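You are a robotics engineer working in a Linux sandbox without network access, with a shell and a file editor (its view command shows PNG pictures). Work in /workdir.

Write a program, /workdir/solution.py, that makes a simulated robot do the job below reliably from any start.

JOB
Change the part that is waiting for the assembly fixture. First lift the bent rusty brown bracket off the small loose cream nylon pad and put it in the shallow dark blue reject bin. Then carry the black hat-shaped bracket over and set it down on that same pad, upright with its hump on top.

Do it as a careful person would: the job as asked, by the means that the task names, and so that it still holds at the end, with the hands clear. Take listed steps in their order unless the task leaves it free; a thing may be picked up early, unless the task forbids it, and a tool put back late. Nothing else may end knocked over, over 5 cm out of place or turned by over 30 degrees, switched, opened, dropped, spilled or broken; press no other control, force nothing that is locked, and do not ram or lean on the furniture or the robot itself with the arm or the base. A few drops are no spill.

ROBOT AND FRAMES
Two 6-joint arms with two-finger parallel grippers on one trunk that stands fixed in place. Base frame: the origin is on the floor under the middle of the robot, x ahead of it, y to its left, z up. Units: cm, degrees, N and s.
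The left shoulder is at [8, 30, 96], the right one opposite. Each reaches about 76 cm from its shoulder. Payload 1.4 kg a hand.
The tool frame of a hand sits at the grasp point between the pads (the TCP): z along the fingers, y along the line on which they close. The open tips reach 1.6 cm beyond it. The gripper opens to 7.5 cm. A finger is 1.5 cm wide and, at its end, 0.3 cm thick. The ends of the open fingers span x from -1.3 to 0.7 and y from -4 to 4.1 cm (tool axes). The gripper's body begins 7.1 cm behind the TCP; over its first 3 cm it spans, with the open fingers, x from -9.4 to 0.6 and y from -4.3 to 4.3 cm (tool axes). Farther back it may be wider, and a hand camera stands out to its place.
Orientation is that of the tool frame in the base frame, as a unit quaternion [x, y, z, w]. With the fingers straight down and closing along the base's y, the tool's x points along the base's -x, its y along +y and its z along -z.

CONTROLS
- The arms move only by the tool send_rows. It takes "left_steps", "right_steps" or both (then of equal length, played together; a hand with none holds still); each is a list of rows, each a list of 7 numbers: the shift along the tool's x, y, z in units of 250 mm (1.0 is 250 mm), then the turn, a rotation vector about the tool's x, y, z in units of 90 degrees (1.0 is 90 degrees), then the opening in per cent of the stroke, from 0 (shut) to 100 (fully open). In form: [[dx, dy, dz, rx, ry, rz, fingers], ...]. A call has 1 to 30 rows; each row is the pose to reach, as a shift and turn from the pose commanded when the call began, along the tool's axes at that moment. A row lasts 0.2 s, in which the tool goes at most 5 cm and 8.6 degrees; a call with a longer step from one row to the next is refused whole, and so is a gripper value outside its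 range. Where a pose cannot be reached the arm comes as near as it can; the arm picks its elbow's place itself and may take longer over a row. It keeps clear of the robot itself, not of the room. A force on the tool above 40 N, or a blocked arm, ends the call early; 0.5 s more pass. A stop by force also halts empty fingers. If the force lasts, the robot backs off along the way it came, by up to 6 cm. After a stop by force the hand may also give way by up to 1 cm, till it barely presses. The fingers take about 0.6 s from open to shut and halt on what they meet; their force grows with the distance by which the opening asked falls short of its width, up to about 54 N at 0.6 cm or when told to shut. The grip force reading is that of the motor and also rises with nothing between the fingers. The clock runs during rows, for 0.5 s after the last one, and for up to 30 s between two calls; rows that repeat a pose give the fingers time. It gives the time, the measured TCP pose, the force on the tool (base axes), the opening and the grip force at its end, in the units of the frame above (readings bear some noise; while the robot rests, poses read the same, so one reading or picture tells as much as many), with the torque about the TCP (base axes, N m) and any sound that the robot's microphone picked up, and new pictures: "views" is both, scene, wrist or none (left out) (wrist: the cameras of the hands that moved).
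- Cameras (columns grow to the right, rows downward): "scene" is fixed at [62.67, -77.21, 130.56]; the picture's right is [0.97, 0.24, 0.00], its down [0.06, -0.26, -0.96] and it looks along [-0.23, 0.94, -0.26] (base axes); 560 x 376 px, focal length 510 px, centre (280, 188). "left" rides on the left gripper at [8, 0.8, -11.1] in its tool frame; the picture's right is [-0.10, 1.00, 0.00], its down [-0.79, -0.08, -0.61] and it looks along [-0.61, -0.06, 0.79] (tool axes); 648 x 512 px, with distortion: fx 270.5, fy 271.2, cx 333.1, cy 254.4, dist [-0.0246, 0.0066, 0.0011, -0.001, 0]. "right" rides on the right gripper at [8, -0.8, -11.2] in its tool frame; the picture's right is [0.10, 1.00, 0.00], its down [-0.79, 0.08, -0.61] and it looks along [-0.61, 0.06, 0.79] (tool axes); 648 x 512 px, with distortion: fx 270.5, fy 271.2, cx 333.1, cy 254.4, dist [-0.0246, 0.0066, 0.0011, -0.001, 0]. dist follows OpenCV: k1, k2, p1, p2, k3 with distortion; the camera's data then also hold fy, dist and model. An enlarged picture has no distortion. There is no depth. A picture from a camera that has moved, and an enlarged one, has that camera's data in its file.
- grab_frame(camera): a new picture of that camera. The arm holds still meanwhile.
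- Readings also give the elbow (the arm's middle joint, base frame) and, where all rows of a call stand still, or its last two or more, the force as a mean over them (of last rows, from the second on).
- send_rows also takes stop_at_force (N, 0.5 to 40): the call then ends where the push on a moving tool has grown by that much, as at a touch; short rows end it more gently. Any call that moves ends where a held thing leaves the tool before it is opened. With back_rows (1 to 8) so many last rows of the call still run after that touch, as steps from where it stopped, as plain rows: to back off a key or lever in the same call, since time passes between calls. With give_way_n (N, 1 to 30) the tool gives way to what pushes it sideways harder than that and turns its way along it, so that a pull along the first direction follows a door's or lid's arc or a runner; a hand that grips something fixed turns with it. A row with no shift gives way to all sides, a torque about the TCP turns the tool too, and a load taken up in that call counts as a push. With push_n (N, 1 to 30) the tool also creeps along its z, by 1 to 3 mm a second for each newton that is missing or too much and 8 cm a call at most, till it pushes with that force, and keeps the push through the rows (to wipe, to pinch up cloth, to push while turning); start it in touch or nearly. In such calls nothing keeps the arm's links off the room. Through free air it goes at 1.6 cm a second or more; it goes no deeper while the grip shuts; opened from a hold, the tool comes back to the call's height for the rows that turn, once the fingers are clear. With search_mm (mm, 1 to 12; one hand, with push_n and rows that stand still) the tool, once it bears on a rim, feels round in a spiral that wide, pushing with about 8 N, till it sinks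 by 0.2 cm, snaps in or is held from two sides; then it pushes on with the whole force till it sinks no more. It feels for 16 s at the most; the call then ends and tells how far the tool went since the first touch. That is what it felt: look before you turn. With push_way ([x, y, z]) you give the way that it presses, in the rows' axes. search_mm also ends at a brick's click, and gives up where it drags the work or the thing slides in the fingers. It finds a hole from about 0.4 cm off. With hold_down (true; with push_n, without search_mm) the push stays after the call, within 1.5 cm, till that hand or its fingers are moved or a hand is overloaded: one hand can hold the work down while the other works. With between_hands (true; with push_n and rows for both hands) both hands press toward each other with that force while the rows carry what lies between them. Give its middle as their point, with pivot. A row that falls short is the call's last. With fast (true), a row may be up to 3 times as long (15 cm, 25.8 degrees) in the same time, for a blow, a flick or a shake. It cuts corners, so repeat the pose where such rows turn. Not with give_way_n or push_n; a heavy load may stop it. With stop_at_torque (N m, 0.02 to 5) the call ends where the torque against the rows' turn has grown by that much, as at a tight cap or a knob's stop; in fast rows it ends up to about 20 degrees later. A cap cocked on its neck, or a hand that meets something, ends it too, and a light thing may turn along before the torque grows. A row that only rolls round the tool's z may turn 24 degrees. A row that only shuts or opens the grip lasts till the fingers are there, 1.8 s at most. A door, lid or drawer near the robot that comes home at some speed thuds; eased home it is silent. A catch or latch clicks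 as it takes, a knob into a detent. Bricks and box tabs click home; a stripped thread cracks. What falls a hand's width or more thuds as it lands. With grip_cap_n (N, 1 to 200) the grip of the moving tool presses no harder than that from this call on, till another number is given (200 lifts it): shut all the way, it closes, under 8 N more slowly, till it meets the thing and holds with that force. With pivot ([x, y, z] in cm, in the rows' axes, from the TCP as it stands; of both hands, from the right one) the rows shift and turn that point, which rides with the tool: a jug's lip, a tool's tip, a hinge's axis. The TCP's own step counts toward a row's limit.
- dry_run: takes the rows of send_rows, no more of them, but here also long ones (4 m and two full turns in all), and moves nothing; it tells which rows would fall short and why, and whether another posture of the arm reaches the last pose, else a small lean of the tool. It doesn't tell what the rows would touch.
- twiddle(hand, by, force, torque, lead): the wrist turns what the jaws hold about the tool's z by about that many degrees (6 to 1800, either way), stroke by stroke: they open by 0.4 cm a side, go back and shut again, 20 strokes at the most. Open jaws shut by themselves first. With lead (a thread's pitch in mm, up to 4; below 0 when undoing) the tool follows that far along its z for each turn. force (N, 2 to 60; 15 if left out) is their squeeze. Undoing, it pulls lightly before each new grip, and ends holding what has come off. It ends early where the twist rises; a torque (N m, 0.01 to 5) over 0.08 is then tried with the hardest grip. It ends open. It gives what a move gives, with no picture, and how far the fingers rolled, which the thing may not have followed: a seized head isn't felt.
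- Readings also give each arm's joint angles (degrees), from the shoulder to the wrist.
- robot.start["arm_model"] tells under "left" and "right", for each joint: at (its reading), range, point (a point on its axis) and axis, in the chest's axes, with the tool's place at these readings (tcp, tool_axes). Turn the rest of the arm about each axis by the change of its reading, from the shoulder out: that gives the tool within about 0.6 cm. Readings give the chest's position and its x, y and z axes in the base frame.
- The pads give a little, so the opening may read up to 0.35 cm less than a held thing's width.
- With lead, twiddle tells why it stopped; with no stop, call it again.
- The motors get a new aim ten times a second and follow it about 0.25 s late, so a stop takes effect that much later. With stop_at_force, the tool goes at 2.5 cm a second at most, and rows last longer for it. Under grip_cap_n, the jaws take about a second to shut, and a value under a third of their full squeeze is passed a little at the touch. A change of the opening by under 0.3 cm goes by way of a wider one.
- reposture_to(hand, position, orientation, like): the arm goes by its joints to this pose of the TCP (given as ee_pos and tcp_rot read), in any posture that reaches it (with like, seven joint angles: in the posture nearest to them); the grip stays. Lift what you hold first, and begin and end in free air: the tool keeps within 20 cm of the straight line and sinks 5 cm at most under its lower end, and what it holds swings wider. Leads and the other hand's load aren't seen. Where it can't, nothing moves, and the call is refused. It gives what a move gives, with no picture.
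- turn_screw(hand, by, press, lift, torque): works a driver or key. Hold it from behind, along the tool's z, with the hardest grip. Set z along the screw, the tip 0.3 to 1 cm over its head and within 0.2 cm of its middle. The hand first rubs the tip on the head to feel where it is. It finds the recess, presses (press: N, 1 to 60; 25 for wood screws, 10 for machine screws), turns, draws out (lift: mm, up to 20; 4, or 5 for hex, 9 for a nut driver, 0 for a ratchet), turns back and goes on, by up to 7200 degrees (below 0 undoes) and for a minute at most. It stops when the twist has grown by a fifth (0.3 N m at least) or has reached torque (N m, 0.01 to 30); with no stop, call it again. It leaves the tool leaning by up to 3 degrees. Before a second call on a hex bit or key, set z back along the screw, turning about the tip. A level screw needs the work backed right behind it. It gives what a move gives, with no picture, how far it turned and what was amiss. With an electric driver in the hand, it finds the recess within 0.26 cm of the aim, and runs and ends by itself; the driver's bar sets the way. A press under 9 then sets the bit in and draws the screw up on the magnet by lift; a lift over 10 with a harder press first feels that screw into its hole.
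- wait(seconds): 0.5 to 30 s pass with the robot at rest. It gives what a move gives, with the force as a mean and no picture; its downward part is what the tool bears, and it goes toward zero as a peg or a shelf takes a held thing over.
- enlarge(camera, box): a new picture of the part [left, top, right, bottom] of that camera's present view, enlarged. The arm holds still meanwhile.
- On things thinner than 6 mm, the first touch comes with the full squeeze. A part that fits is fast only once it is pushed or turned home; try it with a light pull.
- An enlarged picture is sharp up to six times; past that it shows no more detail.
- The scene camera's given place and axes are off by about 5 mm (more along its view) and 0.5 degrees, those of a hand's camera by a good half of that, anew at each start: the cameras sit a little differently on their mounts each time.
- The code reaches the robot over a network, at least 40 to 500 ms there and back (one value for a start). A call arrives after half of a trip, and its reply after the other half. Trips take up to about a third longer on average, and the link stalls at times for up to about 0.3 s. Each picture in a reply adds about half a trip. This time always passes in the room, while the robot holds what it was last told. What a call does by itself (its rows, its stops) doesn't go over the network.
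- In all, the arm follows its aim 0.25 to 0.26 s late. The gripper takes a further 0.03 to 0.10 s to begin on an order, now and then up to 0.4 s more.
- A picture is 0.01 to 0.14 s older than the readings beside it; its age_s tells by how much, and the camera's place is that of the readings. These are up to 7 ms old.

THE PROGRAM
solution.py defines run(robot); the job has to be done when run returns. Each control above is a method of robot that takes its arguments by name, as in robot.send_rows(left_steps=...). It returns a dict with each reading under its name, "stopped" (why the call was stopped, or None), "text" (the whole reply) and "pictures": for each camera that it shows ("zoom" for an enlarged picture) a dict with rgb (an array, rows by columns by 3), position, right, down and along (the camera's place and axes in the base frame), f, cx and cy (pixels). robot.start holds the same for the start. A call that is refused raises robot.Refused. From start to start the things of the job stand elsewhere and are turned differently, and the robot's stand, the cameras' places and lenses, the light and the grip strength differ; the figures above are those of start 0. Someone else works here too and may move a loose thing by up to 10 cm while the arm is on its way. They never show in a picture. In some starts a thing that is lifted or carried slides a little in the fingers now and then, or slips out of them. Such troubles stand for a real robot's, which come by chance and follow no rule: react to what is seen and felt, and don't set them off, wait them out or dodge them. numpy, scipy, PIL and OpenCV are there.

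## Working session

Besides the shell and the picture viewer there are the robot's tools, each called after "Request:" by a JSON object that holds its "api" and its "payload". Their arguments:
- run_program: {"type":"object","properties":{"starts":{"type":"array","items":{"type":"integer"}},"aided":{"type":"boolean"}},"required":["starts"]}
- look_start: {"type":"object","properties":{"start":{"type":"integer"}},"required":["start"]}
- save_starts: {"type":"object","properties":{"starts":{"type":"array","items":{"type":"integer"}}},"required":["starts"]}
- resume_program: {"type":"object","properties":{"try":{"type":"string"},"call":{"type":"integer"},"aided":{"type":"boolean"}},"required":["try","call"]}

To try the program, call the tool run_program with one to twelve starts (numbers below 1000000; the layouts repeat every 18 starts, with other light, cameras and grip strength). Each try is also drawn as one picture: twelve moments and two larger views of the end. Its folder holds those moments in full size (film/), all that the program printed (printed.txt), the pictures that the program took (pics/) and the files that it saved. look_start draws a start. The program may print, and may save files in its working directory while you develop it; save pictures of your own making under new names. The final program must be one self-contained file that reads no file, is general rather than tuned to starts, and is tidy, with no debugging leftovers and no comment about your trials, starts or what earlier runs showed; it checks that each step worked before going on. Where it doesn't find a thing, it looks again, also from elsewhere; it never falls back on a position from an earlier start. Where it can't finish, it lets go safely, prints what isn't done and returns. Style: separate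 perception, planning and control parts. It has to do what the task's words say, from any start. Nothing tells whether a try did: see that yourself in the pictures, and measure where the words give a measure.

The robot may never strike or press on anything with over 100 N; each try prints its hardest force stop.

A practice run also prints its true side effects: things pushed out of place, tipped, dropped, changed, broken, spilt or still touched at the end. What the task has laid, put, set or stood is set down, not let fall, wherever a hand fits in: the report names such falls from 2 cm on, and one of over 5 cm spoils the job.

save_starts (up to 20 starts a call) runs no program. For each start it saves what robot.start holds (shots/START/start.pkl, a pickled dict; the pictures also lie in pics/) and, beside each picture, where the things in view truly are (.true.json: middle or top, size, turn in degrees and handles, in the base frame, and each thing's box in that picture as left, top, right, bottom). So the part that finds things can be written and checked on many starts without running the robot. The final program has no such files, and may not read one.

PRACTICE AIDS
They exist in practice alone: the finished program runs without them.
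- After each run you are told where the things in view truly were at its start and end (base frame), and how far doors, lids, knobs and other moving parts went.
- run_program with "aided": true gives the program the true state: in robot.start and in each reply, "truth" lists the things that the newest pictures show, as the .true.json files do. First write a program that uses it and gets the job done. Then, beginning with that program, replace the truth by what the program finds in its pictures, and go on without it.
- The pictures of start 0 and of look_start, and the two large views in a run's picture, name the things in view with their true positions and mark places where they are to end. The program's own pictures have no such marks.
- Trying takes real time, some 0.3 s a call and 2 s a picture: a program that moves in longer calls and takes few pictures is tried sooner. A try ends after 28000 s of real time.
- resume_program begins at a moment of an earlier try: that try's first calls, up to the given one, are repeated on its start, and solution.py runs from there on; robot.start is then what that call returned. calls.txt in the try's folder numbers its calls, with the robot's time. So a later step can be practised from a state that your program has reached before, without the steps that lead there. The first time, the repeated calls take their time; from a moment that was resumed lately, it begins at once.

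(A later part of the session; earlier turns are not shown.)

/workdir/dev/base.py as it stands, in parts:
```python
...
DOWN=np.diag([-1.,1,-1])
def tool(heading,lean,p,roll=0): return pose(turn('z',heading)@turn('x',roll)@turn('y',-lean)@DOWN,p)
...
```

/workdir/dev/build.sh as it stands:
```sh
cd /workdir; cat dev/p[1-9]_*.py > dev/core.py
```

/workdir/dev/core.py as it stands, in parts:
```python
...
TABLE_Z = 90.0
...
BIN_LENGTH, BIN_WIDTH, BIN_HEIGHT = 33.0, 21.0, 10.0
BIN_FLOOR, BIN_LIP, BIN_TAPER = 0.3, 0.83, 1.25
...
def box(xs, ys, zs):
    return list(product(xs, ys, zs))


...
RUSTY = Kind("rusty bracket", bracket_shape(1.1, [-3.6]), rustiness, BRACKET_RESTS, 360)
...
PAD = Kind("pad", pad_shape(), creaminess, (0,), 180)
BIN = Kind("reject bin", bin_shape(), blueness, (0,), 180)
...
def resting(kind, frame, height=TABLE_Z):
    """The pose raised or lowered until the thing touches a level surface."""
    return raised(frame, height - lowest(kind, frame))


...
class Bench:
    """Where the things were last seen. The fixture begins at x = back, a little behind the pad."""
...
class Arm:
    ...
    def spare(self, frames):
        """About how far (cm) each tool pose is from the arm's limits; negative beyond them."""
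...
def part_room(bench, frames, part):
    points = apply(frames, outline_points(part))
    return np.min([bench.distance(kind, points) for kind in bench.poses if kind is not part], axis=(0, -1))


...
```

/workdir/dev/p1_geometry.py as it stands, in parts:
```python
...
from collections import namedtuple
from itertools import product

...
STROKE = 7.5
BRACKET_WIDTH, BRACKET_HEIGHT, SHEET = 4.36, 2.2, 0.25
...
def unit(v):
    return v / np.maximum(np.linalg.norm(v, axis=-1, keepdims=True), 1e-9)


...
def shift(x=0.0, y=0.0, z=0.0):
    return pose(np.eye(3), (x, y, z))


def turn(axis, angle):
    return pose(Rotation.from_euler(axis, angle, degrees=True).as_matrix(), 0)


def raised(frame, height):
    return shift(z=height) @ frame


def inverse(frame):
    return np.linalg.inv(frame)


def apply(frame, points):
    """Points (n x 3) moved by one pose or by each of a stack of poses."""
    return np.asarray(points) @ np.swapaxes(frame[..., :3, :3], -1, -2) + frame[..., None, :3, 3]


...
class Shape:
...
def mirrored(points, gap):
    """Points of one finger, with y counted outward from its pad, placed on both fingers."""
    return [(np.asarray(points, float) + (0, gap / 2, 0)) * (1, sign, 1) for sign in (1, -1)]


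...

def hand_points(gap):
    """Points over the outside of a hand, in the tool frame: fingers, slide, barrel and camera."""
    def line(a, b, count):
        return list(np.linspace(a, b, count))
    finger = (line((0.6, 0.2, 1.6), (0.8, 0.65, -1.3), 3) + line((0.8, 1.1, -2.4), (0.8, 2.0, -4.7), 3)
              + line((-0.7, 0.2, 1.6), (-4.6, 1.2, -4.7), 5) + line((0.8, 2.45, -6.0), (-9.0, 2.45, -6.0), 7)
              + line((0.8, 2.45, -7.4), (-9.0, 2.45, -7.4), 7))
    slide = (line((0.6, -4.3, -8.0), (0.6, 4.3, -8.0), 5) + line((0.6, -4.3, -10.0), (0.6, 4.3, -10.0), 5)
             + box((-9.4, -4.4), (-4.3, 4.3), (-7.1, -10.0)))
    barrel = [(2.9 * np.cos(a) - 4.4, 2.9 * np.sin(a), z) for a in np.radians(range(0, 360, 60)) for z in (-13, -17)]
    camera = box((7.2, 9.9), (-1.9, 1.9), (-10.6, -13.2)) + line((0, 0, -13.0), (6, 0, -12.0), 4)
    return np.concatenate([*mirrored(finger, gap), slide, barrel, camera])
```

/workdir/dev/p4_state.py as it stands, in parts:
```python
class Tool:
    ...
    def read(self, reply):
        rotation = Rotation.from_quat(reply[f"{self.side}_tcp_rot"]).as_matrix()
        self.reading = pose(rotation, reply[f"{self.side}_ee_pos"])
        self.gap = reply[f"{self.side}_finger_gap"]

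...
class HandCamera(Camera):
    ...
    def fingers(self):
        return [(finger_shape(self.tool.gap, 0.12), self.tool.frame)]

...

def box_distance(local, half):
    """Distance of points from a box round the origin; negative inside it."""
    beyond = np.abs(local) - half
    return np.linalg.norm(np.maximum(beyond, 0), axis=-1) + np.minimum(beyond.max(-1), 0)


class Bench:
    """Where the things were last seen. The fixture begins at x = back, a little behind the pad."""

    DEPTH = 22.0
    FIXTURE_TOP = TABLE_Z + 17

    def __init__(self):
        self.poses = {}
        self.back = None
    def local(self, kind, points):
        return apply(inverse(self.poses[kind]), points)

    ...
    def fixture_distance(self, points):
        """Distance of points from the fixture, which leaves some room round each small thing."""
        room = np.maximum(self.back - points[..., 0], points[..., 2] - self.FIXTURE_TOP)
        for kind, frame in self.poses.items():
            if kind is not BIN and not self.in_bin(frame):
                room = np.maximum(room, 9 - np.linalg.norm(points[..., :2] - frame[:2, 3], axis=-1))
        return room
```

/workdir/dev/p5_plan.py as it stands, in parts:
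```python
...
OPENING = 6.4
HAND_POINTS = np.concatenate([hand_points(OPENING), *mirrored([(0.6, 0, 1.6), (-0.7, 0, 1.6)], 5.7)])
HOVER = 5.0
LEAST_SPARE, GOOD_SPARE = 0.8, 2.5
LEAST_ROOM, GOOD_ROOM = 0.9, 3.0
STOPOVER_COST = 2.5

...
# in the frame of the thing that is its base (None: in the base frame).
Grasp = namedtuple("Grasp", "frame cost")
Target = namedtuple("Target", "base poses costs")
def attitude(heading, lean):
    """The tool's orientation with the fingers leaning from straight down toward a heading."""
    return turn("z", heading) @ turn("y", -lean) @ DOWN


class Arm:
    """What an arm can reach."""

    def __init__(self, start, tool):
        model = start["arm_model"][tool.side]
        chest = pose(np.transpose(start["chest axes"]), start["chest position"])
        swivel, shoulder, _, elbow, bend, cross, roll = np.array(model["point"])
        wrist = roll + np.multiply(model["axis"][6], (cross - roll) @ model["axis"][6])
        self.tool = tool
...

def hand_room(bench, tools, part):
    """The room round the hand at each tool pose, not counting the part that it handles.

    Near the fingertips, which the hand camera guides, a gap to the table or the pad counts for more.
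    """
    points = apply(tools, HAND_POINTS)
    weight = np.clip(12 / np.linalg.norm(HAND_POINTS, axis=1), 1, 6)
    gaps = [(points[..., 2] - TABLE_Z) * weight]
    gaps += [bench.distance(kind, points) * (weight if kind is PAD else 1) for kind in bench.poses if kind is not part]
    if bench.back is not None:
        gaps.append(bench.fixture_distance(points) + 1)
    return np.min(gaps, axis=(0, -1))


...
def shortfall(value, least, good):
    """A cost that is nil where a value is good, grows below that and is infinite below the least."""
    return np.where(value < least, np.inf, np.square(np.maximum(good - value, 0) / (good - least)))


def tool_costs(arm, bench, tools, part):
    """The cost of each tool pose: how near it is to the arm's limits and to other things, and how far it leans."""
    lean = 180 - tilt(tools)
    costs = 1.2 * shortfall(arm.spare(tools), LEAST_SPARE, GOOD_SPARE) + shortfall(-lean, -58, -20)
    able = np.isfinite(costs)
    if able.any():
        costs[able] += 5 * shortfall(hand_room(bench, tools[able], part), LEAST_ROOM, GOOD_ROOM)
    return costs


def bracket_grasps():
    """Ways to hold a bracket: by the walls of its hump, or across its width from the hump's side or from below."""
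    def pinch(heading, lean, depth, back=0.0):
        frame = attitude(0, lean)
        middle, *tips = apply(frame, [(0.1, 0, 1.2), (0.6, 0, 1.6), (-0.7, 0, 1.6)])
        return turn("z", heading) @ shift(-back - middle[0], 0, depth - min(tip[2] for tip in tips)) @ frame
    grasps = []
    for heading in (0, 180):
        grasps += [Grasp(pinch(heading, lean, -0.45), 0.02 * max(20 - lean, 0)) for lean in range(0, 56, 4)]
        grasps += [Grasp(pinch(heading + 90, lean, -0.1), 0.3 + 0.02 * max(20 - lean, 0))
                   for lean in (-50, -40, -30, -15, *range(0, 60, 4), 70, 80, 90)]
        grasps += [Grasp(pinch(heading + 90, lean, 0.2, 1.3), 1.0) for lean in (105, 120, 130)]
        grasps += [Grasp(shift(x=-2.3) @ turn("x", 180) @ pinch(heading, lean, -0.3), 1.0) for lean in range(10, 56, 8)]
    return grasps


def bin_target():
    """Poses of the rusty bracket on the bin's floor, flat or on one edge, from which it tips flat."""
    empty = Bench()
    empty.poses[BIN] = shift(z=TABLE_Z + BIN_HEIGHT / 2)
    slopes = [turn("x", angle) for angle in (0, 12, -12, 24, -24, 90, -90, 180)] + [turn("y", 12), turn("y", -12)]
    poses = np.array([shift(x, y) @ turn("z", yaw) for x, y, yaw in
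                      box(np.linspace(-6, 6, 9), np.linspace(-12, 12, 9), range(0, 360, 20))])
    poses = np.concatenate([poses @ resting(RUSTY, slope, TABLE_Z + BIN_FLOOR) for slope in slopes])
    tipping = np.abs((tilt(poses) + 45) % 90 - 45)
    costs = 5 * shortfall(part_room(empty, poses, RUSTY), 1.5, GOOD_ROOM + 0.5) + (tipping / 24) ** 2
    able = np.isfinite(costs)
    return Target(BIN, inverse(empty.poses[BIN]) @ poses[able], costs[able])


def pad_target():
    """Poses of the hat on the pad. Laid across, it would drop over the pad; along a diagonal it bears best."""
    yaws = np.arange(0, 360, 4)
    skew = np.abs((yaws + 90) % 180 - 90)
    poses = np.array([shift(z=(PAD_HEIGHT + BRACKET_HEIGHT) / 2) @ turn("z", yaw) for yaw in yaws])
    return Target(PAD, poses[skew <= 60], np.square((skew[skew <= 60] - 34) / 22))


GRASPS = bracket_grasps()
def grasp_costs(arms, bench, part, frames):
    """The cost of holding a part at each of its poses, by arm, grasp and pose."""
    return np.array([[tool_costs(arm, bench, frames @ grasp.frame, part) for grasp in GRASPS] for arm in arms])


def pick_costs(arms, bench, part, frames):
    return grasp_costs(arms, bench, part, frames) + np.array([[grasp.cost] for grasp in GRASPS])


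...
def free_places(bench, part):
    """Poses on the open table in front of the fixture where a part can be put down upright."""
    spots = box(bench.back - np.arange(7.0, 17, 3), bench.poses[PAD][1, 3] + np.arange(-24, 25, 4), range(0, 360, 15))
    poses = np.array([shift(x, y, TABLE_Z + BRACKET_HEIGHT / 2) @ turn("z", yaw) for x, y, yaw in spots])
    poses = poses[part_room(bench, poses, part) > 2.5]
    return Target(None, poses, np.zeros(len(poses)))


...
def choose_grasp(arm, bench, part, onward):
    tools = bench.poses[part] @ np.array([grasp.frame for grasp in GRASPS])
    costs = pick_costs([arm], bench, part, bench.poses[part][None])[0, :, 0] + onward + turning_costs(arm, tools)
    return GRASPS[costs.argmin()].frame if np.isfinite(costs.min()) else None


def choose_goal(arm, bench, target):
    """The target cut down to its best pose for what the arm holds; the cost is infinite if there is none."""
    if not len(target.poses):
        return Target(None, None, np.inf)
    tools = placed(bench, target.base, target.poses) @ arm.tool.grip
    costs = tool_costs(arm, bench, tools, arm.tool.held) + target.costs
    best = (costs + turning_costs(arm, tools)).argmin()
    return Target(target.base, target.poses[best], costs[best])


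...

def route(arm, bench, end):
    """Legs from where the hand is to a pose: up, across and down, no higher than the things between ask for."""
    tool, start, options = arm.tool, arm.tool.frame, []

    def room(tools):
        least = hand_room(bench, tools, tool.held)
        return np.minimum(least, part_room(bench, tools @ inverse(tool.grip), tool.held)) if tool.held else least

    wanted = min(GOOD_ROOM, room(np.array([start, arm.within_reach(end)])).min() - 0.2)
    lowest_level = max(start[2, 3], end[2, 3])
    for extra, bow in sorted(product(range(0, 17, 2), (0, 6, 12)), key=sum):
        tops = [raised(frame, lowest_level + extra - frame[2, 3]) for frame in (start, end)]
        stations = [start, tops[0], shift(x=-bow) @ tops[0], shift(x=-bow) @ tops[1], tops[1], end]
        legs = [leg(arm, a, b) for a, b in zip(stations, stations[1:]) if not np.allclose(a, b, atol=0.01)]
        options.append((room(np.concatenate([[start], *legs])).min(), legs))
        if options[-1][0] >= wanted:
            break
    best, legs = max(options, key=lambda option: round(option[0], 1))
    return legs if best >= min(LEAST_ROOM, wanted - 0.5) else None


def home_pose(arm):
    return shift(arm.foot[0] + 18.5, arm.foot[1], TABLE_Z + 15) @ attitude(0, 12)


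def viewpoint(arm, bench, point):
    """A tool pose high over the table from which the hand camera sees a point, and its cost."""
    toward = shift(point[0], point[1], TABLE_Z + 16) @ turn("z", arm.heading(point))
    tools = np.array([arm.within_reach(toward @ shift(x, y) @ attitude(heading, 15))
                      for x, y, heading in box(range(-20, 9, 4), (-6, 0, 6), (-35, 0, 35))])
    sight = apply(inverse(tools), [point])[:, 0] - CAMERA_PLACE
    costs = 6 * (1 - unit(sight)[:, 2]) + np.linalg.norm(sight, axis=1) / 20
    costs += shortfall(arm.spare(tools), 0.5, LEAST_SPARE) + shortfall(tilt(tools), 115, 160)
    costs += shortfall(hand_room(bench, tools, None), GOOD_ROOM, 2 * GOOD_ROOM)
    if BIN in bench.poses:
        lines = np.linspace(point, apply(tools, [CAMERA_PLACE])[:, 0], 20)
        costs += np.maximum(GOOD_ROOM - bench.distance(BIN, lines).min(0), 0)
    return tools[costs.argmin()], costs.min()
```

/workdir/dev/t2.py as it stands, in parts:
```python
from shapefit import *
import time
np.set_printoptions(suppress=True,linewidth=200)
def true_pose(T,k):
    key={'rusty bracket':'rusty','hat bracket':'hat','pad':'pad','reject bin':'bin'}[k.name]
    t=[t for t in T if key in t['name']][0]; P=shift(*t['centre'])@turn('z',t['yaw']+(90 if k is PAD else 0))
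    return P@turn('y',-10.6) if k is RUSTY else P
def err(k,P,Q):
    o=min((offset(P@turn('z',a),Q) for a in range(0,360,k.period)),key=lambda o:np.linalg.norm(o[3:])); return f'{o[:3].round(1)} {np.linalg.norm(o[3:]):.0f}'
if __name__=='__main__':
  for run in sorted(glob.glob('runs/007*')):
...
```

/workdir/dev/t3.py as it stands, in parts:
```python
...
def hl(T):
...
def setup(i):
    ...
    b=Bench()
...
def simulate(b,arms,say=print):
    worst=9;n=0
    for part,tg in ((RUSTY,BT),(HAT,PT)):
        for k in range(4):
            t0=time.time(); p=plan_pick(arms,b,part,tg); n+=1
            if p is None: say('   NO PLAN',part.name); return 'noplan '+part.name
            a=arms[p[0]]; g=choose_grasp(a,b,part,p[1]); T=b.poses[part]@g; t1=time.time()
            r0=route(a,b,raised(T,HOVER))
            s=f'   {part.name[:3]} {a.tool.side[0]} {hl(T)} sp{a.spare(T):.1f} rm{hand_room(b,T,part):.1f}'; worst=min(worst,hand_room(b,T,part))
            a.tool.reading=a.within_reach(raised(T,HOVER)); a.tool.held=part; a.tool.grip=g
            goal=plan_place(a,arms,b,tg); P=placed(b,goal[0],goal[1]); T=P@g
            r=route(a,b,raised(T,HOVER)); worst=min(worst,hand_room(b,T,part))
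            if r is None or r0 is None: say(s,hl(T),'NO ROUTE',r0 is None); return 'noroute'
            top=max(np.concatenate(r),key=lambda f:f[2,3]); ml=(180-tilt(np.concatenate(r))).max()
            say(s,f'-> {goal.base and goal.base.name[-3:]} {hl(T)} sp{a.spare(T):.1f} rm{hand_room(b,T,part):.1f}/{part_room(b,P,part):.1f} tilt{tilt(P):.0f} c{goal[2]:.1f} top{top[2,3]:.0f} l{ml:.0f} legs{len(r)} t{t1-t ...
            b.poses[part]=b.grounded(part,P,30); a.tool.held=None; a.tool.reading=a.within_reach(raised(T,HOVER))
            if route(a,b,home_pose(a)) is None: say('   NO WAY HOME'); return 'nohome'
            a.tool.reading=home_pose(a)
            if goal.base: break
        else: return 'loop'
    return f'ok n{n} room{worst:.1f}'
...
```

```bash
cd /workdir && cat > dev/ed.py <<'EOF'
def ed(path,*pairs):
    s=open(path).read()
    for a,b in zip(pairs[::2],pairs[1::2]):
        assert s.count(a)>=1,(path,a)
        s=s.replace(a,b)
    open(path,'w').write(s)
def between(path,a,b,new):
    s=open(path).read(); i=s.index(a); j=s.index(b,i+1) if b else len(s)
    open(path,'w').write(s[:i]+new+s[j:])
EOF
python3 - <<'EOF'
import sys; sys.path.insert(0,'dev')
from ed import *
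ed('dev/p4_state.py',"room = np.maximum(room, 9 - np.linalg.norm(points[..., :2] - frame[:2, 3], axis=-1))","room = np.maximum(room, -box_distance(points[..., :2] - frame[:2, 3], np.array([8, 12])))")
ed('dev/p1_geometry.py',"from itertools import product","from functools import lru_cache\nfrom itertools import product",
"def hand_points(gap):","@lru_cache\ndef hand_points(gap):",
"+ line((0.8, 2.45, -7.4), (-9.0, 2.45, -7.4), 7))","+ line((0.8, 2.45, -7.4), (-9.0, 2.45, -7.4), 7) + [(0.6, -0.3, 1.6), (-0.7, -0.3, 1.6)])")
ed('dev/p5_plan.py',"HAND_POINTS = np.concatenate([hand_points(OPENING), *mirrored([(0.6, 0, 1.6), (-0.7, 0, 1.6)], 5.7)])\n","",
'"frame cost")','"frame opening cost")',
"def hand_room(bench, tools, part):","def hand_room(bench, tools, part, opening):",
"HAND_POINTS","hand_points(opening)",
"gaps.append(bench.fixture_distance(points) + 1)","gaps.append(bench.fixture_distance(points))",
"def tool_costs(arm, bench, tools, part):","def tool_costs(arm, bench, tools, part, opening):",
"hand_room(bench, tools[able], part)","hand_room(bench, tools[able], part, opening)",
"[[tool_costs(arm, bench, frames @ grasp.frame, part) for grasp in GRASPS] for arm in arms]","[[tool_costs(arm, bench, frames @ grasp.frame, part, grasp.opening) for grasp in GRASPS]\n                     for arm in arms]",
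"return GRASPS[costs.argmin()].frame if","return GRASPS[costs.argmin()] if",
"tool_costs(arm, bench, tools, arm.tool.held) + target.costs","tool_costs(arm, bench, tools, arm.tool.held, release_opening(arm.tool)) + target.costs",
"least = hand_room(bench, tools, tool.held)","least = hand_room(bench, tools, tool.held, opening)",
"def route(arm, bench, end):","def route(arm, bench, end, opening):",
"hand_room(bench, tools, None)","hand_room(bench, tools, None, STROKE)",
"def choose_goal(","def release_opening(tool):\n    return min(round(tool.gap + 1.5, 1), STROKE)\n\n\ndef choose_goal(",
"class Arm:",'''def backed_off(tool, height):
    """The tool pose raised within the plane of its fingers."""
    closing = tool[:3, 1]
    return shift(*height * unit((0, 0, 1) - closing * closing[2])) @ tool


class Arm:''')
between('dev/p5_plan.py','def bracket_grasps','def bin_target','''def bracket_grasps():
    """Ways to hold a bracket.

    They are: across its width, from the hump's side or from the hollow side; by the walls of its hump; and from
    the tip of a bent flange to the far wall, a tight fit that lets the hand lean sideways.
    """
    def pinch(heading, lean, depth, back=0.0):
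        frame = attitude(0, lean)
        middle, *tips = apply(frame, [(0.1, 0, 1.2), (0.6, 0, 1.6), (-0.7, 0, 1.6)])
        return turn("z", heading) @ shift(-back - middle[0], 0, depth - min(tip[2] for tip in tips)) @ frame

    def spanning(heading, lean, roll):
        corners = apply(turn("y", -roll), RUSTY.shape.corners)
        shoulder = apply(turn("y", -roll), [(-2.16, 0, BRACKET_HEIGHT / 2)])[0]
        return turn("y", roll) @ shift((shoulder[0] + corners[:, 0].max()) / 2) @ pinch(heading, lean, shoulder[2] - 1.1)

    grasps = []
    for heading in (0, 180):
        for lean in range(0, 60, 4):
            steep = 0.02 * max(20 - lean, 0)
            grasps.append(Grasp(pinch(heading, lean, -0.45), OPENING, steep))
            grasps.append(Grasp(pinch(heading + 90, lean, -0.1), OPENING, steep + 0.3))
            grasps.append(Grasp(spanning(heading + 90, lean, 19), STROKE, steep + 2.0))
        for lean in range(10, 56, 8):
            grasps.append(Grasp(shift(x=-2.3) @ turn("x", 180) @ pinch(heading, lean, -0.3), OPENING, 1.0))
        grasps += [Grasp(pinch(heading + 90, lean, -0.1), OPENING, 1.0) for lean in (-50, -40, -30, -15, 70, 80, 90)]
        grasps += [Grasp(pinch(heading + 90, lean, 0.2, 1.3), OPENING, 1.0) for lean in (105, 120, 130)]
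    return grasps


''')
ed('dev/p5_plan.py',"    return grasp_costs(arms, bench, part, frames) + np.array([[grasp.cost] for grasp in GRASPS])",
"    own = [[grasp.cost if part is RUSTY or grasp.opening < STROKE else np.inf] for grasp in GRASPS]\n    return grasp_costs(arms, bench, part, frames) + own")
ed('dev/t3.py',"g=choose_grasp(a,b,part,p[1]);","g,op,_=choose_grasp(a,b,part,p[1]);","hand_room(b,T,part)","hand_room(b,T,part,op)","r0=route(a,b,raised(T,HOVER))","r0=route(a,b,backed_off(T,HOVER),op); a.tool.gap=4.8 if op<7 else 6.7",
"r=route(a,b,raised(T,HOVER))","r=route(a,b,raised(T,HOVER),a.tool.gap)","route(a,b,home_pose(a))","route(a,b,home_pose(a),op)","{a.tool.side[0]} ","{a.tool.side[0]} {op} ")
EOF
sh dev/build.sh; python3 dev/t3.py
```

```text
4250 122
0
   rus l 6.4 [58. 15. 93.] h-0 r-11 l28 sp3.7 rm2.7 -> bin [50. 52. 93.] h45 r0 l28 sp6.8 rm3.0/3.9 tilt0 c0.0 top106 l40 legs3 t5.4/0.2
   hat l 6.4 [54. -9. 93.] h-26 r0 l44 sp2.0 rm3.2 -> pad [57. 15. 94.] h-46 r0 l44 sp7.5 rm2.7/0.1 tilt0 c0.7 top99 l47 legs4 t0.1/0.1
1
   rus l 6.4 [58. 13. 93.] h-0 r-11 l28 sp3.3 rm2.7 -> bin [50. 45. 93.] h52 r0 l28 sp8.5 rm3.0/3.9 tilt0 c0.0 top108 l43 legs3 t6.1/0.2
   hat l 6.4 [57.  2. 92.] h-10 r0 l40 sp3.4 rm2.0 -> pad [57. 13. 94.] h-28 r0 l40 sp7.2 rm2.7/0.1 tilt0 c0.5 top99 l40 legs2 t0.1/0.0
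2
   rus r 6.4 [ 62. -13.  93.] h0 r-11 l40 sp1.5 rm2.5 -> bin [49.  9. 93.] h-1 r12 l40 sp3.3 rm1.4/4.1 tilt12 c3.5 top106 l53 legs3 t6.8/6.1
   hat r 6.4 [ 50. -19.  93.] h-32 r0 l44 sp7.2 rm3.2 -> pad [ 63. -14.  94.] h50 r-0 l44 sp2.3 rm2.7/0.1 tilt0 c0.6 top99 l46 legs2 t0.1/0.0
3
   NO PLAN rusty bracket
4
   rus l 6.4 [57. -5. 93.] h-0 r-11 l44 sp1.9 rm2.7 -> bin [50. 29. 93.] h57 r0 l32 sp5.8 rm2.8/4.0 tilt12 c0.4 top108 l59 legs3 t6.6/0.2
   hat r 6.4 [ 50. -33.  93.] h22 r0 l44 sp9.4 rm3.2 -> pad [58. -6. 94.] h50 r0 l44 sp5.1 rm2.7/0.1 tilt0 c0.6 top99 l44 legs4 t0.1/0.1
5
   rus r 7.5 [52. -8. 93.] h0 r8 l32 sp7.6 rm1.2 -> bin [46. 10. 93.] h-3 r7 l32 sp1.1 rm1.4/4.1 tilt12 c4.1 top106 l45 legs3 t9.6/7.7
   hat r 6.4 [ 41. -16.  93.] h-6 r0 l44 sp9.2 rm3.2 -> pad [53. -8. 94.] h50 r0 l44 sp9.6 rm2.7/0.1 tilt0 c0.6 top99 l44 legs2 t0.2/0.0
6
   rus l 6.4 [52. -6. 93.] h-0 r-11 l36 sp2.0 rm2.7 -> bin [44. 29. 94.] h57 r0 l24 sp5.8 rm3.4/4.0 tilt12 c0.3 top107 l49 legs3 t7.4/0.2
   hat r 6.4 [ 41. -26.  93.] h35 r0 l44 sp9.0 rm3.2 -> pad [53. -7. 94.] h50 r0 l44 sp9.7 rm2.7/0.1 tilt0 c0.6 top101 l44 legs3 t0.2/0.0
7
   NO PLAN rusty bracket
8
   rus l 7.5 [57. -1. 93.] h-0 r8 l48 sp1.8 rm0.9 -> bin [50. 27. 93.] h69 r7 l48 sp3.6 rm2.4/4.0 tilt12 c1.2 top104 l57 legs3 t6.0/0.1
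   hat r 6.4 [ 50. -18.  93.] h35 r0 l44 sp10.0 rm3.2 -> pad [58. -1. 94.] h50 r-0 l44 sp3.5 rm2.7/0.1 tilt0 c0.6 top99 l44 legs2 t0.1/0.0
9
   rus l 6.4 [62. -4. 93.] h-0 r-11 l52 sp1.2 rm1.6 -> bin [50. 44. 93.] h91 r0 l40 sp3.7 rm4.1/3.8 tilt12 c0.5 top106 l65 legs3 t5.7/0.2
   hat r 6.4 [ 64. -28.  92.] h-0 r0 l44 sp6.0 rm2.0 -> pad [62. -5. 94.] h28 r0 l44 sp2.1 rm2.7/0.1 tilt0 c0.6 top99 l46 legs4 t0.1/0.1
10
   rus l 7.5 [53.  8. 93.] h0 r8 l28 sp3.0 rm1.2 -> bin [45. 26. 93.] h-97 r7 l28 sp2.0 rm2.7/3.0 tilt12 c0.8 top106 l39 legs3 t6.6/0.2
   hat r 6.4 [40. -4. 93.] h11 r0 l44 sp9.4 rm3.2 -> pad [53.  9. 94.] h50 r0 l44 sp2.9 rm2.7/0.1 tilt0 c0.6 top99 l44 legs2 t0.2/0.0
11
   rus l 6.4 [57.  1. 93.] h-0 r-11 l36 sp1.8 rm2.7 -> bin [47. 28. 94.] h-67 r0 l24 sp5.2 rm3.4/3.9 tilt12 c0.3 top107 l50 legs3 t6.5/0.2
   hat r 6.4 [ 48. -14.  93.] h28 r0 l44 sp11.1 rm3.2 -> pad [58. -0. 94.] h50 r0 l44 sp3.3 rm2.7/0.1 tilt0 c0.6 top99 l44 legs2 t0.1/0.0
12
   rus r 6.4 [ 53. -21.  93.] h-0 r-11 l24 sp5.6 rm2.6 -> bin [48. -1. 94.] h98 r-12 l24 sp4.7 rm2.6/3.7 tilt12 c0.4 top107 l34 legs3 t7.4/0.1
   hat r 6.4 [ 42. -43.  92.] h-27 r0 l36 sp11.2 rm2.0 -> pad [ 52. -21.  94.] h-24 r0 l36 sp8.4 rm2.8/0.1 tilt0 c0.4 top99 l36 legs2 t0.2/0.0
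13
   rus r 6.4 [62. -7. 93.] h-0 r-11 l48 sp2.5 rm1.4 -> None [55.  4. 93.] h15 r0 l48 sp5.1 rm2.3/4.1 tilt0 c4.5 top98 l50 legs2 t6.4/5.8
   rus l 6.4 [55.  4. 93.] h15 r0 l40 sp2.8 rm2.9 -> bin [54. 25. 94.] h-54 r0 l28 sp4.7 rm3.1/3.9 tilt12 c0.3 top107 l49 legs3 t4.8/0.1
   hat r 6.4 [ 52. -10.  93.] h37 r0 l44 sp10.6 rm3.2 -> pad [62. -8. 94.] h42 r0 l44 sp2.2 rm3.1/0.1 tilt0 c0.8 top99 l46 legs2 t0.1/0.0
14
   rus l 6.4 [53.  5. 93.] h-0 r-11 l24 sp3.3 rm2.6 -> bin [46. 48. 93.] h81 r0 l24 sp6.1 rm3.3/3.9 tilt0 c0.0 top106 l37 legs3 t5.7/0.2
   hat l 6.4 [ 42. -11.  92.] h-3 r0 l36 sp2.6 rm2.0 -> pad [52.  5. 94.] h-24 r0 l36 sp6.9 rm2.8/0.1 tilt0 c0.4 top99 l38 legs2 t0.2/0.0
15
   rus l 6.4 [57.  2. 93.] h-0 r-11 l36 sp2.4 rm1.6 -> bin [47. 24. 94.] h-61 r-0 l24 sp6.4 rm3.4/3.9 tilt12 c0.3 top109 l51 legs3 t6.0/0.2
   hat r 6.4 [ 52. -25.  93.] h-7 r0 l44 sp10.6 rm3.2 -> pad [58.  1. 94.] h50 r-0 l44 sp2.7 rm2.7/0.1 tilt0 c0.6 top99 l44 legs4 t0.1/0.1
16
   rus l 6.4 [52. -7. 93.] h0 r-11 l40 sp2.7 rm2.7 -> bin [44. 19. 94.] h-62 r0 l28 sp7.2 rm3.1/3.9 tilt12 c0.3 top107 l51 legs3 t8.1/0.2
   hat r 6.4 [ 36. -20.  92.] h-14 r0 l36 sp8.3 rm2.0 -> pad [52. -7. 94.] h-24 r0 l36 sp3.7 rm2.8/0.1 tilt0 c0.4 top99 l36 legs2 t0.2/0.0
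17
   rus r 6.4 [ 67. -16.  93.] h-0 r-11 l48 sp1.8 rm2.7 -> None [ 54. -12.  93.] h-30 r0 l48 sp7.0 rm2.3/6.8 tilt0 c6.7 top98 l51 legs2 t3.7/3.3
   rus l 6.4 [ 54. -12.  93.] h-30 r0 l48 sp1.4 rm2.3 -> bin [57. 11. 93.] h-92 r12 l48 sp3.1 rm2.6/4.4 tilt12 c1.0 top106 l61 legs3 t3.6/0.1
   hat r 6.4 [ 59. -30.  92.] h-67 r0 l48 sp1.7 rm1.9 -> pad [ 67. -17.  94.] h28 r0 l48 sp2.3 rm2.7/0.1 tilt0 c0.7 top99 l50 legs2 t1.3/0.0
```

```bash
cd /workdir && python3 - <<'EOF'
import sys; sys.path.insert(0,'dev')
from ed import *
ed('dev/p5_plan.py',"12 / np.linalg.norm(hand_points(opening), axis=1), 1, 6)","12 / np.linalg.norm(hand_points(opening)[:, ::2], axis=1), 1, 6)",
"LEAST_ROOM, GOOD_ROOM = 0.9, 3.0","LEAST_ROOM, GOOD_ROOM = 0.0, 3.0",
"costs[able] += 5 * shortfall","costs[able] += 10 * shortfall")
between('dev/p4_state.py','def box_distance','class Bench','''def box_distance(local, half):
    """Distance of points from a box round the origin; negative inside it."""
    beyond = np.array([np.abs(local[..., axis]) - size for axis, size in enumerate(half)])
    return np.sqrt(np.square(np.maximum(beyond, 0)).sum(0)) + np.minimum(beyond.max(0), 0)


''')
EOF
sh dev/build.sh; python3 -m cProfile -s tottime dev/t3.py 2 3 5 7 8 9 13 17 | head -50
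```

```text
4250 122
2
   rus r 6.4 [ 62. -13.  93.] h0 r-11 l40 sp1.5 rm2.5 -> bin [49.  9. 93.] h-1 r12 l40 sp3.3 rm1.4/4.1 tilt12 c3.5 top106 l53 legs3 t3.1/2.5
   hat r 6.4 [ 50. -20.  92.] h58 r0 l40 sp7.4 rm3.9 -> pad [ 62. -14.  94.] h32 r0 l40 sp2.7 rm3.0/0.1 tilt0 c0.3 top99 l41 legs2 t0.1/0.0
3
   rus r 6.4 [ 67. -17.  93.] h-0 r-11 l52 sp3.6 rm1.6 -> bin [58.  7. 94.] h81 r-12 l52 sp1.7 rm0.8/3.0 tilt12 c7.2 top107 l63 legs3 t1.4/1.3
   hat r 6.4 [ 57. -24.  93.] h1 r0 l48 sp11.3 rm2.3 -> pad [ 67. -18.  94.] h34 r0 l48 sp1.7 rm3.7/0.1 tilt0 c1.8 top99 l51 legs2 t0.7/0.0
5
   rus r 7.5 [52. -8. 93.] h0 r8 l32 sp7.6 rm2.6 -> bin [46. 10. 93.] h-3 r7 l32 sp1.1 rm1.4/4.1 tilt12 c4.0 top106 l45 legs3 t3.3/3.3
   hat r 6.4 [ 42. -17.  92.] h84 r0 l40 sp4.7 rm3.9 -> pad [52. -8. 94.] h32 r0 l40 sp9.7 rm3.0/0.1 tilt0 c0.3 top99 l40 legs2 t0.2/0.0
7
   rus r 7.5 [ 57. -11.  93.] h-0 r8 l44 sp9.1 rm1.7 -> bin [47. 18. 93.] h38 r7 l44 sp1.0 rm0.7/4.2 tilt12 c7.6 top104 l55 legs3 t2.8/2.6
   hat r 6.4 [ 50. -32.  92.] h23 r0 l40 sp9.4 rm3.9 -> pad [ 57. -10.  94.] h40 r0 l40 sp5.7 rm2.6/0.1 tilt0 c0.5 top101 l40 legs3 t0.2/0.0
8
   rus l 7.5 [57. -1. 93.] h-0 r8 l48 sp1.8 rm0.9 -> bin [50. 27. 93.] h69 r7 l48 sp3.6 rm2.4/4.0 tilt12 c1.1 top104 l57 legs3 t2.7/0.1
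   hat r 6.4 [ 50. -17.  92.] h-55 r0 l40 sp4.1 rm3.9 -> pad [57. -1. 94.] h40 r0 l40 sp2.6 rm2.4/0.1 tilt0 c0.7 top99 l41 legs2 t0.2/0.0
9
   rus l 6.4 [62. -4. 93.] h-0 r-11 l52 sp1.2 rm1.6 -> bin [50. 28. 93.] h91 r-0 l-38 sp2.3 rm2.8/4.3 tilt90 c0.3 top110 l70 legs3 t2.5/0.3
   hat r 6.4 [ 64. -28.  92.] h-0 r0 l44 sp6.0 rm3.0 -> pad [62. -5. 94.] h28 r0 l44 sp2.1 rm4.0/0.1 tilt0 c0.5 top99 l46 legs4 t0.1/0.1
13
   rus r 6.4 [62. -7. 93.] h-0 r-11 l48 sp2.5 rm1.4 -> None [55.  4. 93.] h15 r0 l48 sp5.1 rm2.3/4.1 tilt0 c4.5 top98 l50 legs2 t3.0/2.6
   rus l 6.4 [55.  4. 93.] h15 r0 l40 sp2.8 rm2.9 -> bin [54. 25. 94.] h-54 r0 l28 sp4.7 rm3.1/3.9 tilt12 c0.3 top107 l49 legs3 t2.2/0.1
   hat r 6.4 [ 52. -10.  93.] h37 r0 l44 sp10.6 rm3.3 -> pad [62. -8. 94.] h42 r0 l44 sp2.2 rm3.1/0.1 tilt0 c0.8 top99 l46 legs2 t0.1/0.0
17
   rus r 6.4 [ 67. -16.  93.] h-0 r-11 l48 sp1.8 rm2.7 -> None [ 54. -12.  93.] h-30 r0 l48 sp7.0 rm2.3/6.8 tilt0 c6.7 top98 l51 legs2 t1.7/1.6
   rus l 6.4 [ 54. -12.  93.] h-30 r0 l48 sp1.4 rm2.3 -> bin [57. 11. 93.] h-92 r12 l48 sp3.1 rm2.6/4.4 tilt12 c1.0 top106 l61 legs3 t1.8/0.1
   hat r 6.4 [ 59. -30.  92.] h-67 r0 l48 sp1.7 rm1.9 -> pad [ 67. -17.  94.] h28 r0 l48 sp2.3 rm3.3/0.1 tilt0 c0.6 top99 l50 legs2 t0.1/0.0
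         6567000 function calls (6550725 primitive calls) in 41.892 seconds

   Ordered by: internal time

   ncalls  tottime  percall  cumtime  percall filename:lineno(function)
    78571    8.335    0.000    8.548    0.000 core.py:55(apply)
    70411    7.730    0.000   10.969    0.000 core.py:602(box_distance)
     7913    4.596    0.001    9.919    0.001 core.py:657(fixture_distance)
   329943    4.322    0.000    4.322    0.000 {method 'reduce' of 'numpy.ufunc' objects}
    24177    4.255    0.000   16.891    0.001 core.py:648(distance)
    22350    2.609    0.000    7.482    0.000 core.py:714(spare)
   125186    1.246    0.000    1.246    0.000 {built-in method numpy.array}
    22350    1.144    0.000    1.799    0.000 core.py:530(as_read)
    92724    0.694    0.000    1.497    0.000 _linalg.py:557(inv)
     7913    0.668    0.000   30.555    0.004 core.py:743(hand_room)
       82    0.617    0.008   39.016    0.476 core.py:832(grasp_costs)
    17836    0.553    0.000   38.499    0.002 core.py:767(tool_costs)
    43351    0.418    0.000    0.425    0.000 core.py:762(shortfall)
    35831    0.231    0.000    0.630    0.000 _linalg.py:2623(norm)
    70486    0.225    0.000    0.225    0.000 _methods.py:98(_clip)
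    31792    0.200    0.000    5.243    0.000 core.py:621(bin_outline)
    27064    0.192    0.000    0.714    0.000 core.py:29(unit)
     4478    0.146    0.000    1.135    0.000 core.py:730(within_reach)
```

```bash
cd /workdir && cat > dev/t4.py <<'EOF'
from t3 import *
rng=np.random.default_rng(0)
for i in (2,3,5,7,17):
    b,arms=setup(i)
    N=60000
    for rollmax in (0,12,22):
      P=b.poses[BIN]@np.array([shift(x,y) for x,y in zip(rng.uniform(-7,7,N),rng.uniform(-13,13,N))])
      e=np.c_[rng.uniform(-150,150,N),rng.uniform(-rollmax,rollmax,N),-rng.uniform(0,58,N)]
      T=P.copy(); T[:,:3,:3]=Rotation.from_euler('ZXY',e,degrees=True).as_matrix()@DOWN[:3,:3]; T[:,2,3]=93.6+4.5*np.abs(np.sin(np.radians(e[:,1])))
      O=P.copy(); O[:,:3,:3]=Rotation.from_euler('z',e[:,0]+90,degrees=True).as_matrix(); O[:,2,3]=91.5
      T=T[part_room(b,O,RUSTY)>2]
      for a in arms:
        c=tool_costs(a,b,T,RUSTY,6.0); t=T[c.argmin()]
        print(i,rollmax,a.tool.side,f'c{c.min():.1f}',hl(t),f'sp{a.spare(t):.1f} rm{hand_room(b,t,RUSTY,6.0):.1f}',end='  |  ')
      print()
EOF
python3 dev/t4.py
```

```text
4250 122
2 0 left c0.0 [48. 12. 94.] h-11 r0 l11 sp3.1 rm3.3  |  2 0 right c4.4 [51.  8. 94.] h65 r0 l40 sp2.2 rm1.1  |  
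2 12 left c0.0 [53. 15. 94.] h70 r-11 l9 sp3.2 rm3.0  |  2 12 right c1.8 [49. 10. 95.] h-4 r12 l38 sp1.6 rm2.0  |  
2 22 left c0.0 [54. 18. 95.] h64 r-14 l8 sp4.0 rm3.6  |  2 22 right c0.9 [48. 12. 95.] h-2 r21 l31 sp1.8 rm2.3  |  
3 0 left c0.3 [58. 16. 94.] h-12 r0 l27 sp2.0 rm2.6  |  3 0 right c10.0 [60.  7. 94.] h1 r0 l58 sp1.5 rm0.2  |  
3 12 left c0.2 [58. 17. 94.] h-13 r-10 l27 sp2.0 rm2.8  |  3 12 right c5.5 [58.  6. 94.] h74 r-10 l47 sp0.9 rm1.1  |  
3 22 left c0.2 [58. 13. 94.] h-15 r-9 l29 sp2.4 rm2.6  |  3 22 right c4.1 [59.  8. 95.] h2 r22 l48 sp2.1 rm1.3  |  
5 0 left c0.0 [46. 26. 94.] h-87 r0 l3 sp4.2 rm3.8  |  5 0 right c2.1 [46.  9. 94.] h20 r0 l35 sp2.6 rm1.7  |  
5 12 left c0.0 [44. 13. 94.] h10 r2 l7 sp4.5 rm3.1  |  5 12 right c1.4 [47.  9. 94.] h10 r4 l34 sp2.0 rm2.0  |  
5 22 left c0.0 [46. 27. 94.] h-94 r-4 l6 sp2.5 rm3.3  |  5 22 right c0.3 [49.  7. 95.] h93 r-20 l25 sp1.9 rm2.7  |  
7 0 left c0.0 [46. 17. 94.] h41 r0 l3 sp3.5 rm3.4  |  7 0 right c5.4 [48. 17. 94.] h48 r0 l47 sp2.2 rm0.9  |  
7 12 left c0.0 [45. 23. 94.] h-40 r2 l5 sp5.9 rm3.4  |  7 12 right c4.2 [46. 19. 94.] h45 r-7 l45 sp0.8 rm1.5  |  
7 22 left c0.0 [48. 14. 95.] h57 r-15 l5 sp4.4 rm3.6  |  7 22 right c4.4 [46. 18. 95.] h60 r13 l46 sp0.9 rm1.4  |  
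17 0 left c0.1 [54. 18. 94.] h-3 r-0 l18 sp2.4 rm2.8  |  17 0 right c10.1 [57.  8. 94.] h15 r0 l53 sp2.7 rm0.1  |  
17 12 left c0.0 [54. 21. 94.] h1 r10 l19 sp2.3 rm3.1  |  17 12 right c7.4 [57. 10. 94.] h0 r11 l56 sp2.6 rm0.6  |  
17 22 left c0.0 [54. 24. 94.] h-0 r3 l17 sp2.5 rm3.0  |  17 22 right c4.2 [56.  9. 95.] h2 r13 l48 sp1.2 rm1.4  |  
```

```bash
cd /workdir && python3 - <<'EOF'
import sys; sys.path.insert(0,'dev')
from ed import *
between('dev/p5_plan.py','def bin_target','def pad_target','''def bin_target():
    """Poses of the rusty bracket on the bin's floor: flat, or on one edge, from which it tips flat."""
    empty = Bench()
    empty.poses[BIN] = shift(z=TABLE_Z + BIN_HEIGHT / 2)
    spots = np.array([shift(x, y) @ turn("z", yaw) for x, y, yaw in
                      box(np.linspace(-5, 5, 11), np.linspace(-10.5, 10.5, 8), range(0, 360, 18))])
    slopes = [(turn("x", angle), (angle / 30) ** 2) for angle in range(-36, 37, 12)]
    slopes += [(turn("y", angle), abs(angle) / 15) for angle in (-19, -10, 10)]
    slopes += [(turn("x", angle), 2.0) for angle in (90, -90, 180)]
    poses = np.concatenate([spots @ resting(RUSTY, slope, TABLE_Z + BIN_FLOOR) for slope, _ in slopes])
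    costs = np.repeat([cost for _, cost in slopes], len(spots))
    costs += 5 * shortfall(part_room(empty, poses, RUSTY), 1.5, GOOD_ROOM + 0.5)
    able = np.isfinite(costs)
    return Target(BIN, inverse(empty.poses[BIN]) @ poses[able], costs[able])


''')
ed('dev/p5_plan.py',"spots = box(bench.back - np.arange(7.0, 17, 3), bench.poses[PAD][1, 3] + np.arange(-24, 25, 4), range(0, 360, 15))",
"xs, ys = bench.back - np.array([17.5, 14, 10]), bench.poses[PAD][1, 3] + np.arange(-24, 25, 2)\n    spots = box(xs, ys, range(0, 360, 15))",
"STOPOVER_COST = 2.5","STOPOVER_COST = 2.0")
EOF
sh dev/build.sh; python3 dev/t3.py 2 3 5 7 8 9 10 13 17 | grep -v hat
```

```text
10468 122
2
   rus r 6.4 [ 62. -13.  93.] h0 r-11 l40 sp1.5 rm2.5 -> bin [50.  8. 93.] h-11 r10 l40 sp2.4 rm1.4/2.9 tilt10 c4.3 top108 l56 legs3 t7.7/7.4
3
   rus r 6.4 [ 67. -17.  93.] h-0 r-11 l48 sp1.9 rm2.7 -> None [ 53. -15.  93.] h-45 r0 l48 sp5.1 rm2.3/2.8 tilt0 c6.8 top98 l51 legs2 t3.9/3.8
   rus l 6.4 [ 53. -15.  93.] h-45 r0 l48 sp1.3 rm2.3 -> bin [58. 18. 94.] h-9 r-0 l24 sp1.0 rm2.8/3.6 tilt24 c1.6 top107 l62 legs3 t3.6/0.2
5
   rus r 7.5 [52. -8. 93.] h0 r8 l32 sp7.6 rm2.6 -> bin [46. 11. 93.] h7 r9 l32 sp1.8 rm1.6/4.7 tilt10 c3.1 top106 l45 legs3 t8.5/8.7
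7
   rus r 7.5 [ 57. -11.  93.] h-0 r8 l44 sp9.1 rm1.7 -> bin [48. 16. 94.] h48 r0 l44 sp1.3 rm1.0/5.7 tilt19 c6.5 top105 l54 legs3 t7.4/7.6
8
   rus l 7.5 [57. -1. 93.] h-0 r8 l48 sp1.8 rm0.9 -> bin [46. 20. 93.] h-12 r15 l10 sp6.4 rm2.4/3.8 tilt36 c1.8 top104 l57 legs3 t8.9/0.2
9
   rus l 6.4 [62. -4. 93.] h-0 r-11 l52 sp1.2 rm1.6 -> bin [50. 42. 93.] h73 r0 l40 sp5.8 rm2.7/4.0 tilt12 c0.5 top106 l65 legs3 t8.8/0.2
10
   rus l 7.5 [53.  8. 93.] h0 r8 l28 sp3.0 rm2.6 -> bin [43. 29. 94.] h-7 r0 l28 sp11.2 rm2.5/4.7 tilt19 c1.6 top107 l40 legs3 t9.3/0.2
13
   rus r 6.4 [62. -7. 93.] h-0 r-11 l48 sp2.5 rm1.4 -> None [48.  2. 93.] h15 r0 l48 sp9.9 rm2.3/2.9 tilt0 c3.5 top98 l50 legs2 t7.4/7.0
   rus l 6.4 [48.  2. 93.] h15 r0 l24 sp2.2 rm2.9 -> bin [51. 25. 93.] h16 r0 l24 sp8.4 rm2.8/3.7 tilt0 c0.1 top108 l38 legs3 t7.7/0.2
17
   rus r 6.4 [ 67. -16.  93.] h-0 r-11 l48 sp1.8 rm2.7 -> None [ 53. -11.  93.] h-15 r0 l48 sp8.4 rm2.3/4.9 tilt0 c5.3 top98 l51 legs2 t5.0/4.9
   rus l 6.4 [ 53. -11.  93.] h-15 r0 l48 sp2.4 rm2.3 -> bin [55. 18. 94.] h-2 r0 l24 sp3.9 rm2.8/3.6 tilt24 c0.7 top107 l59 legs3 t4.7/0.2
```

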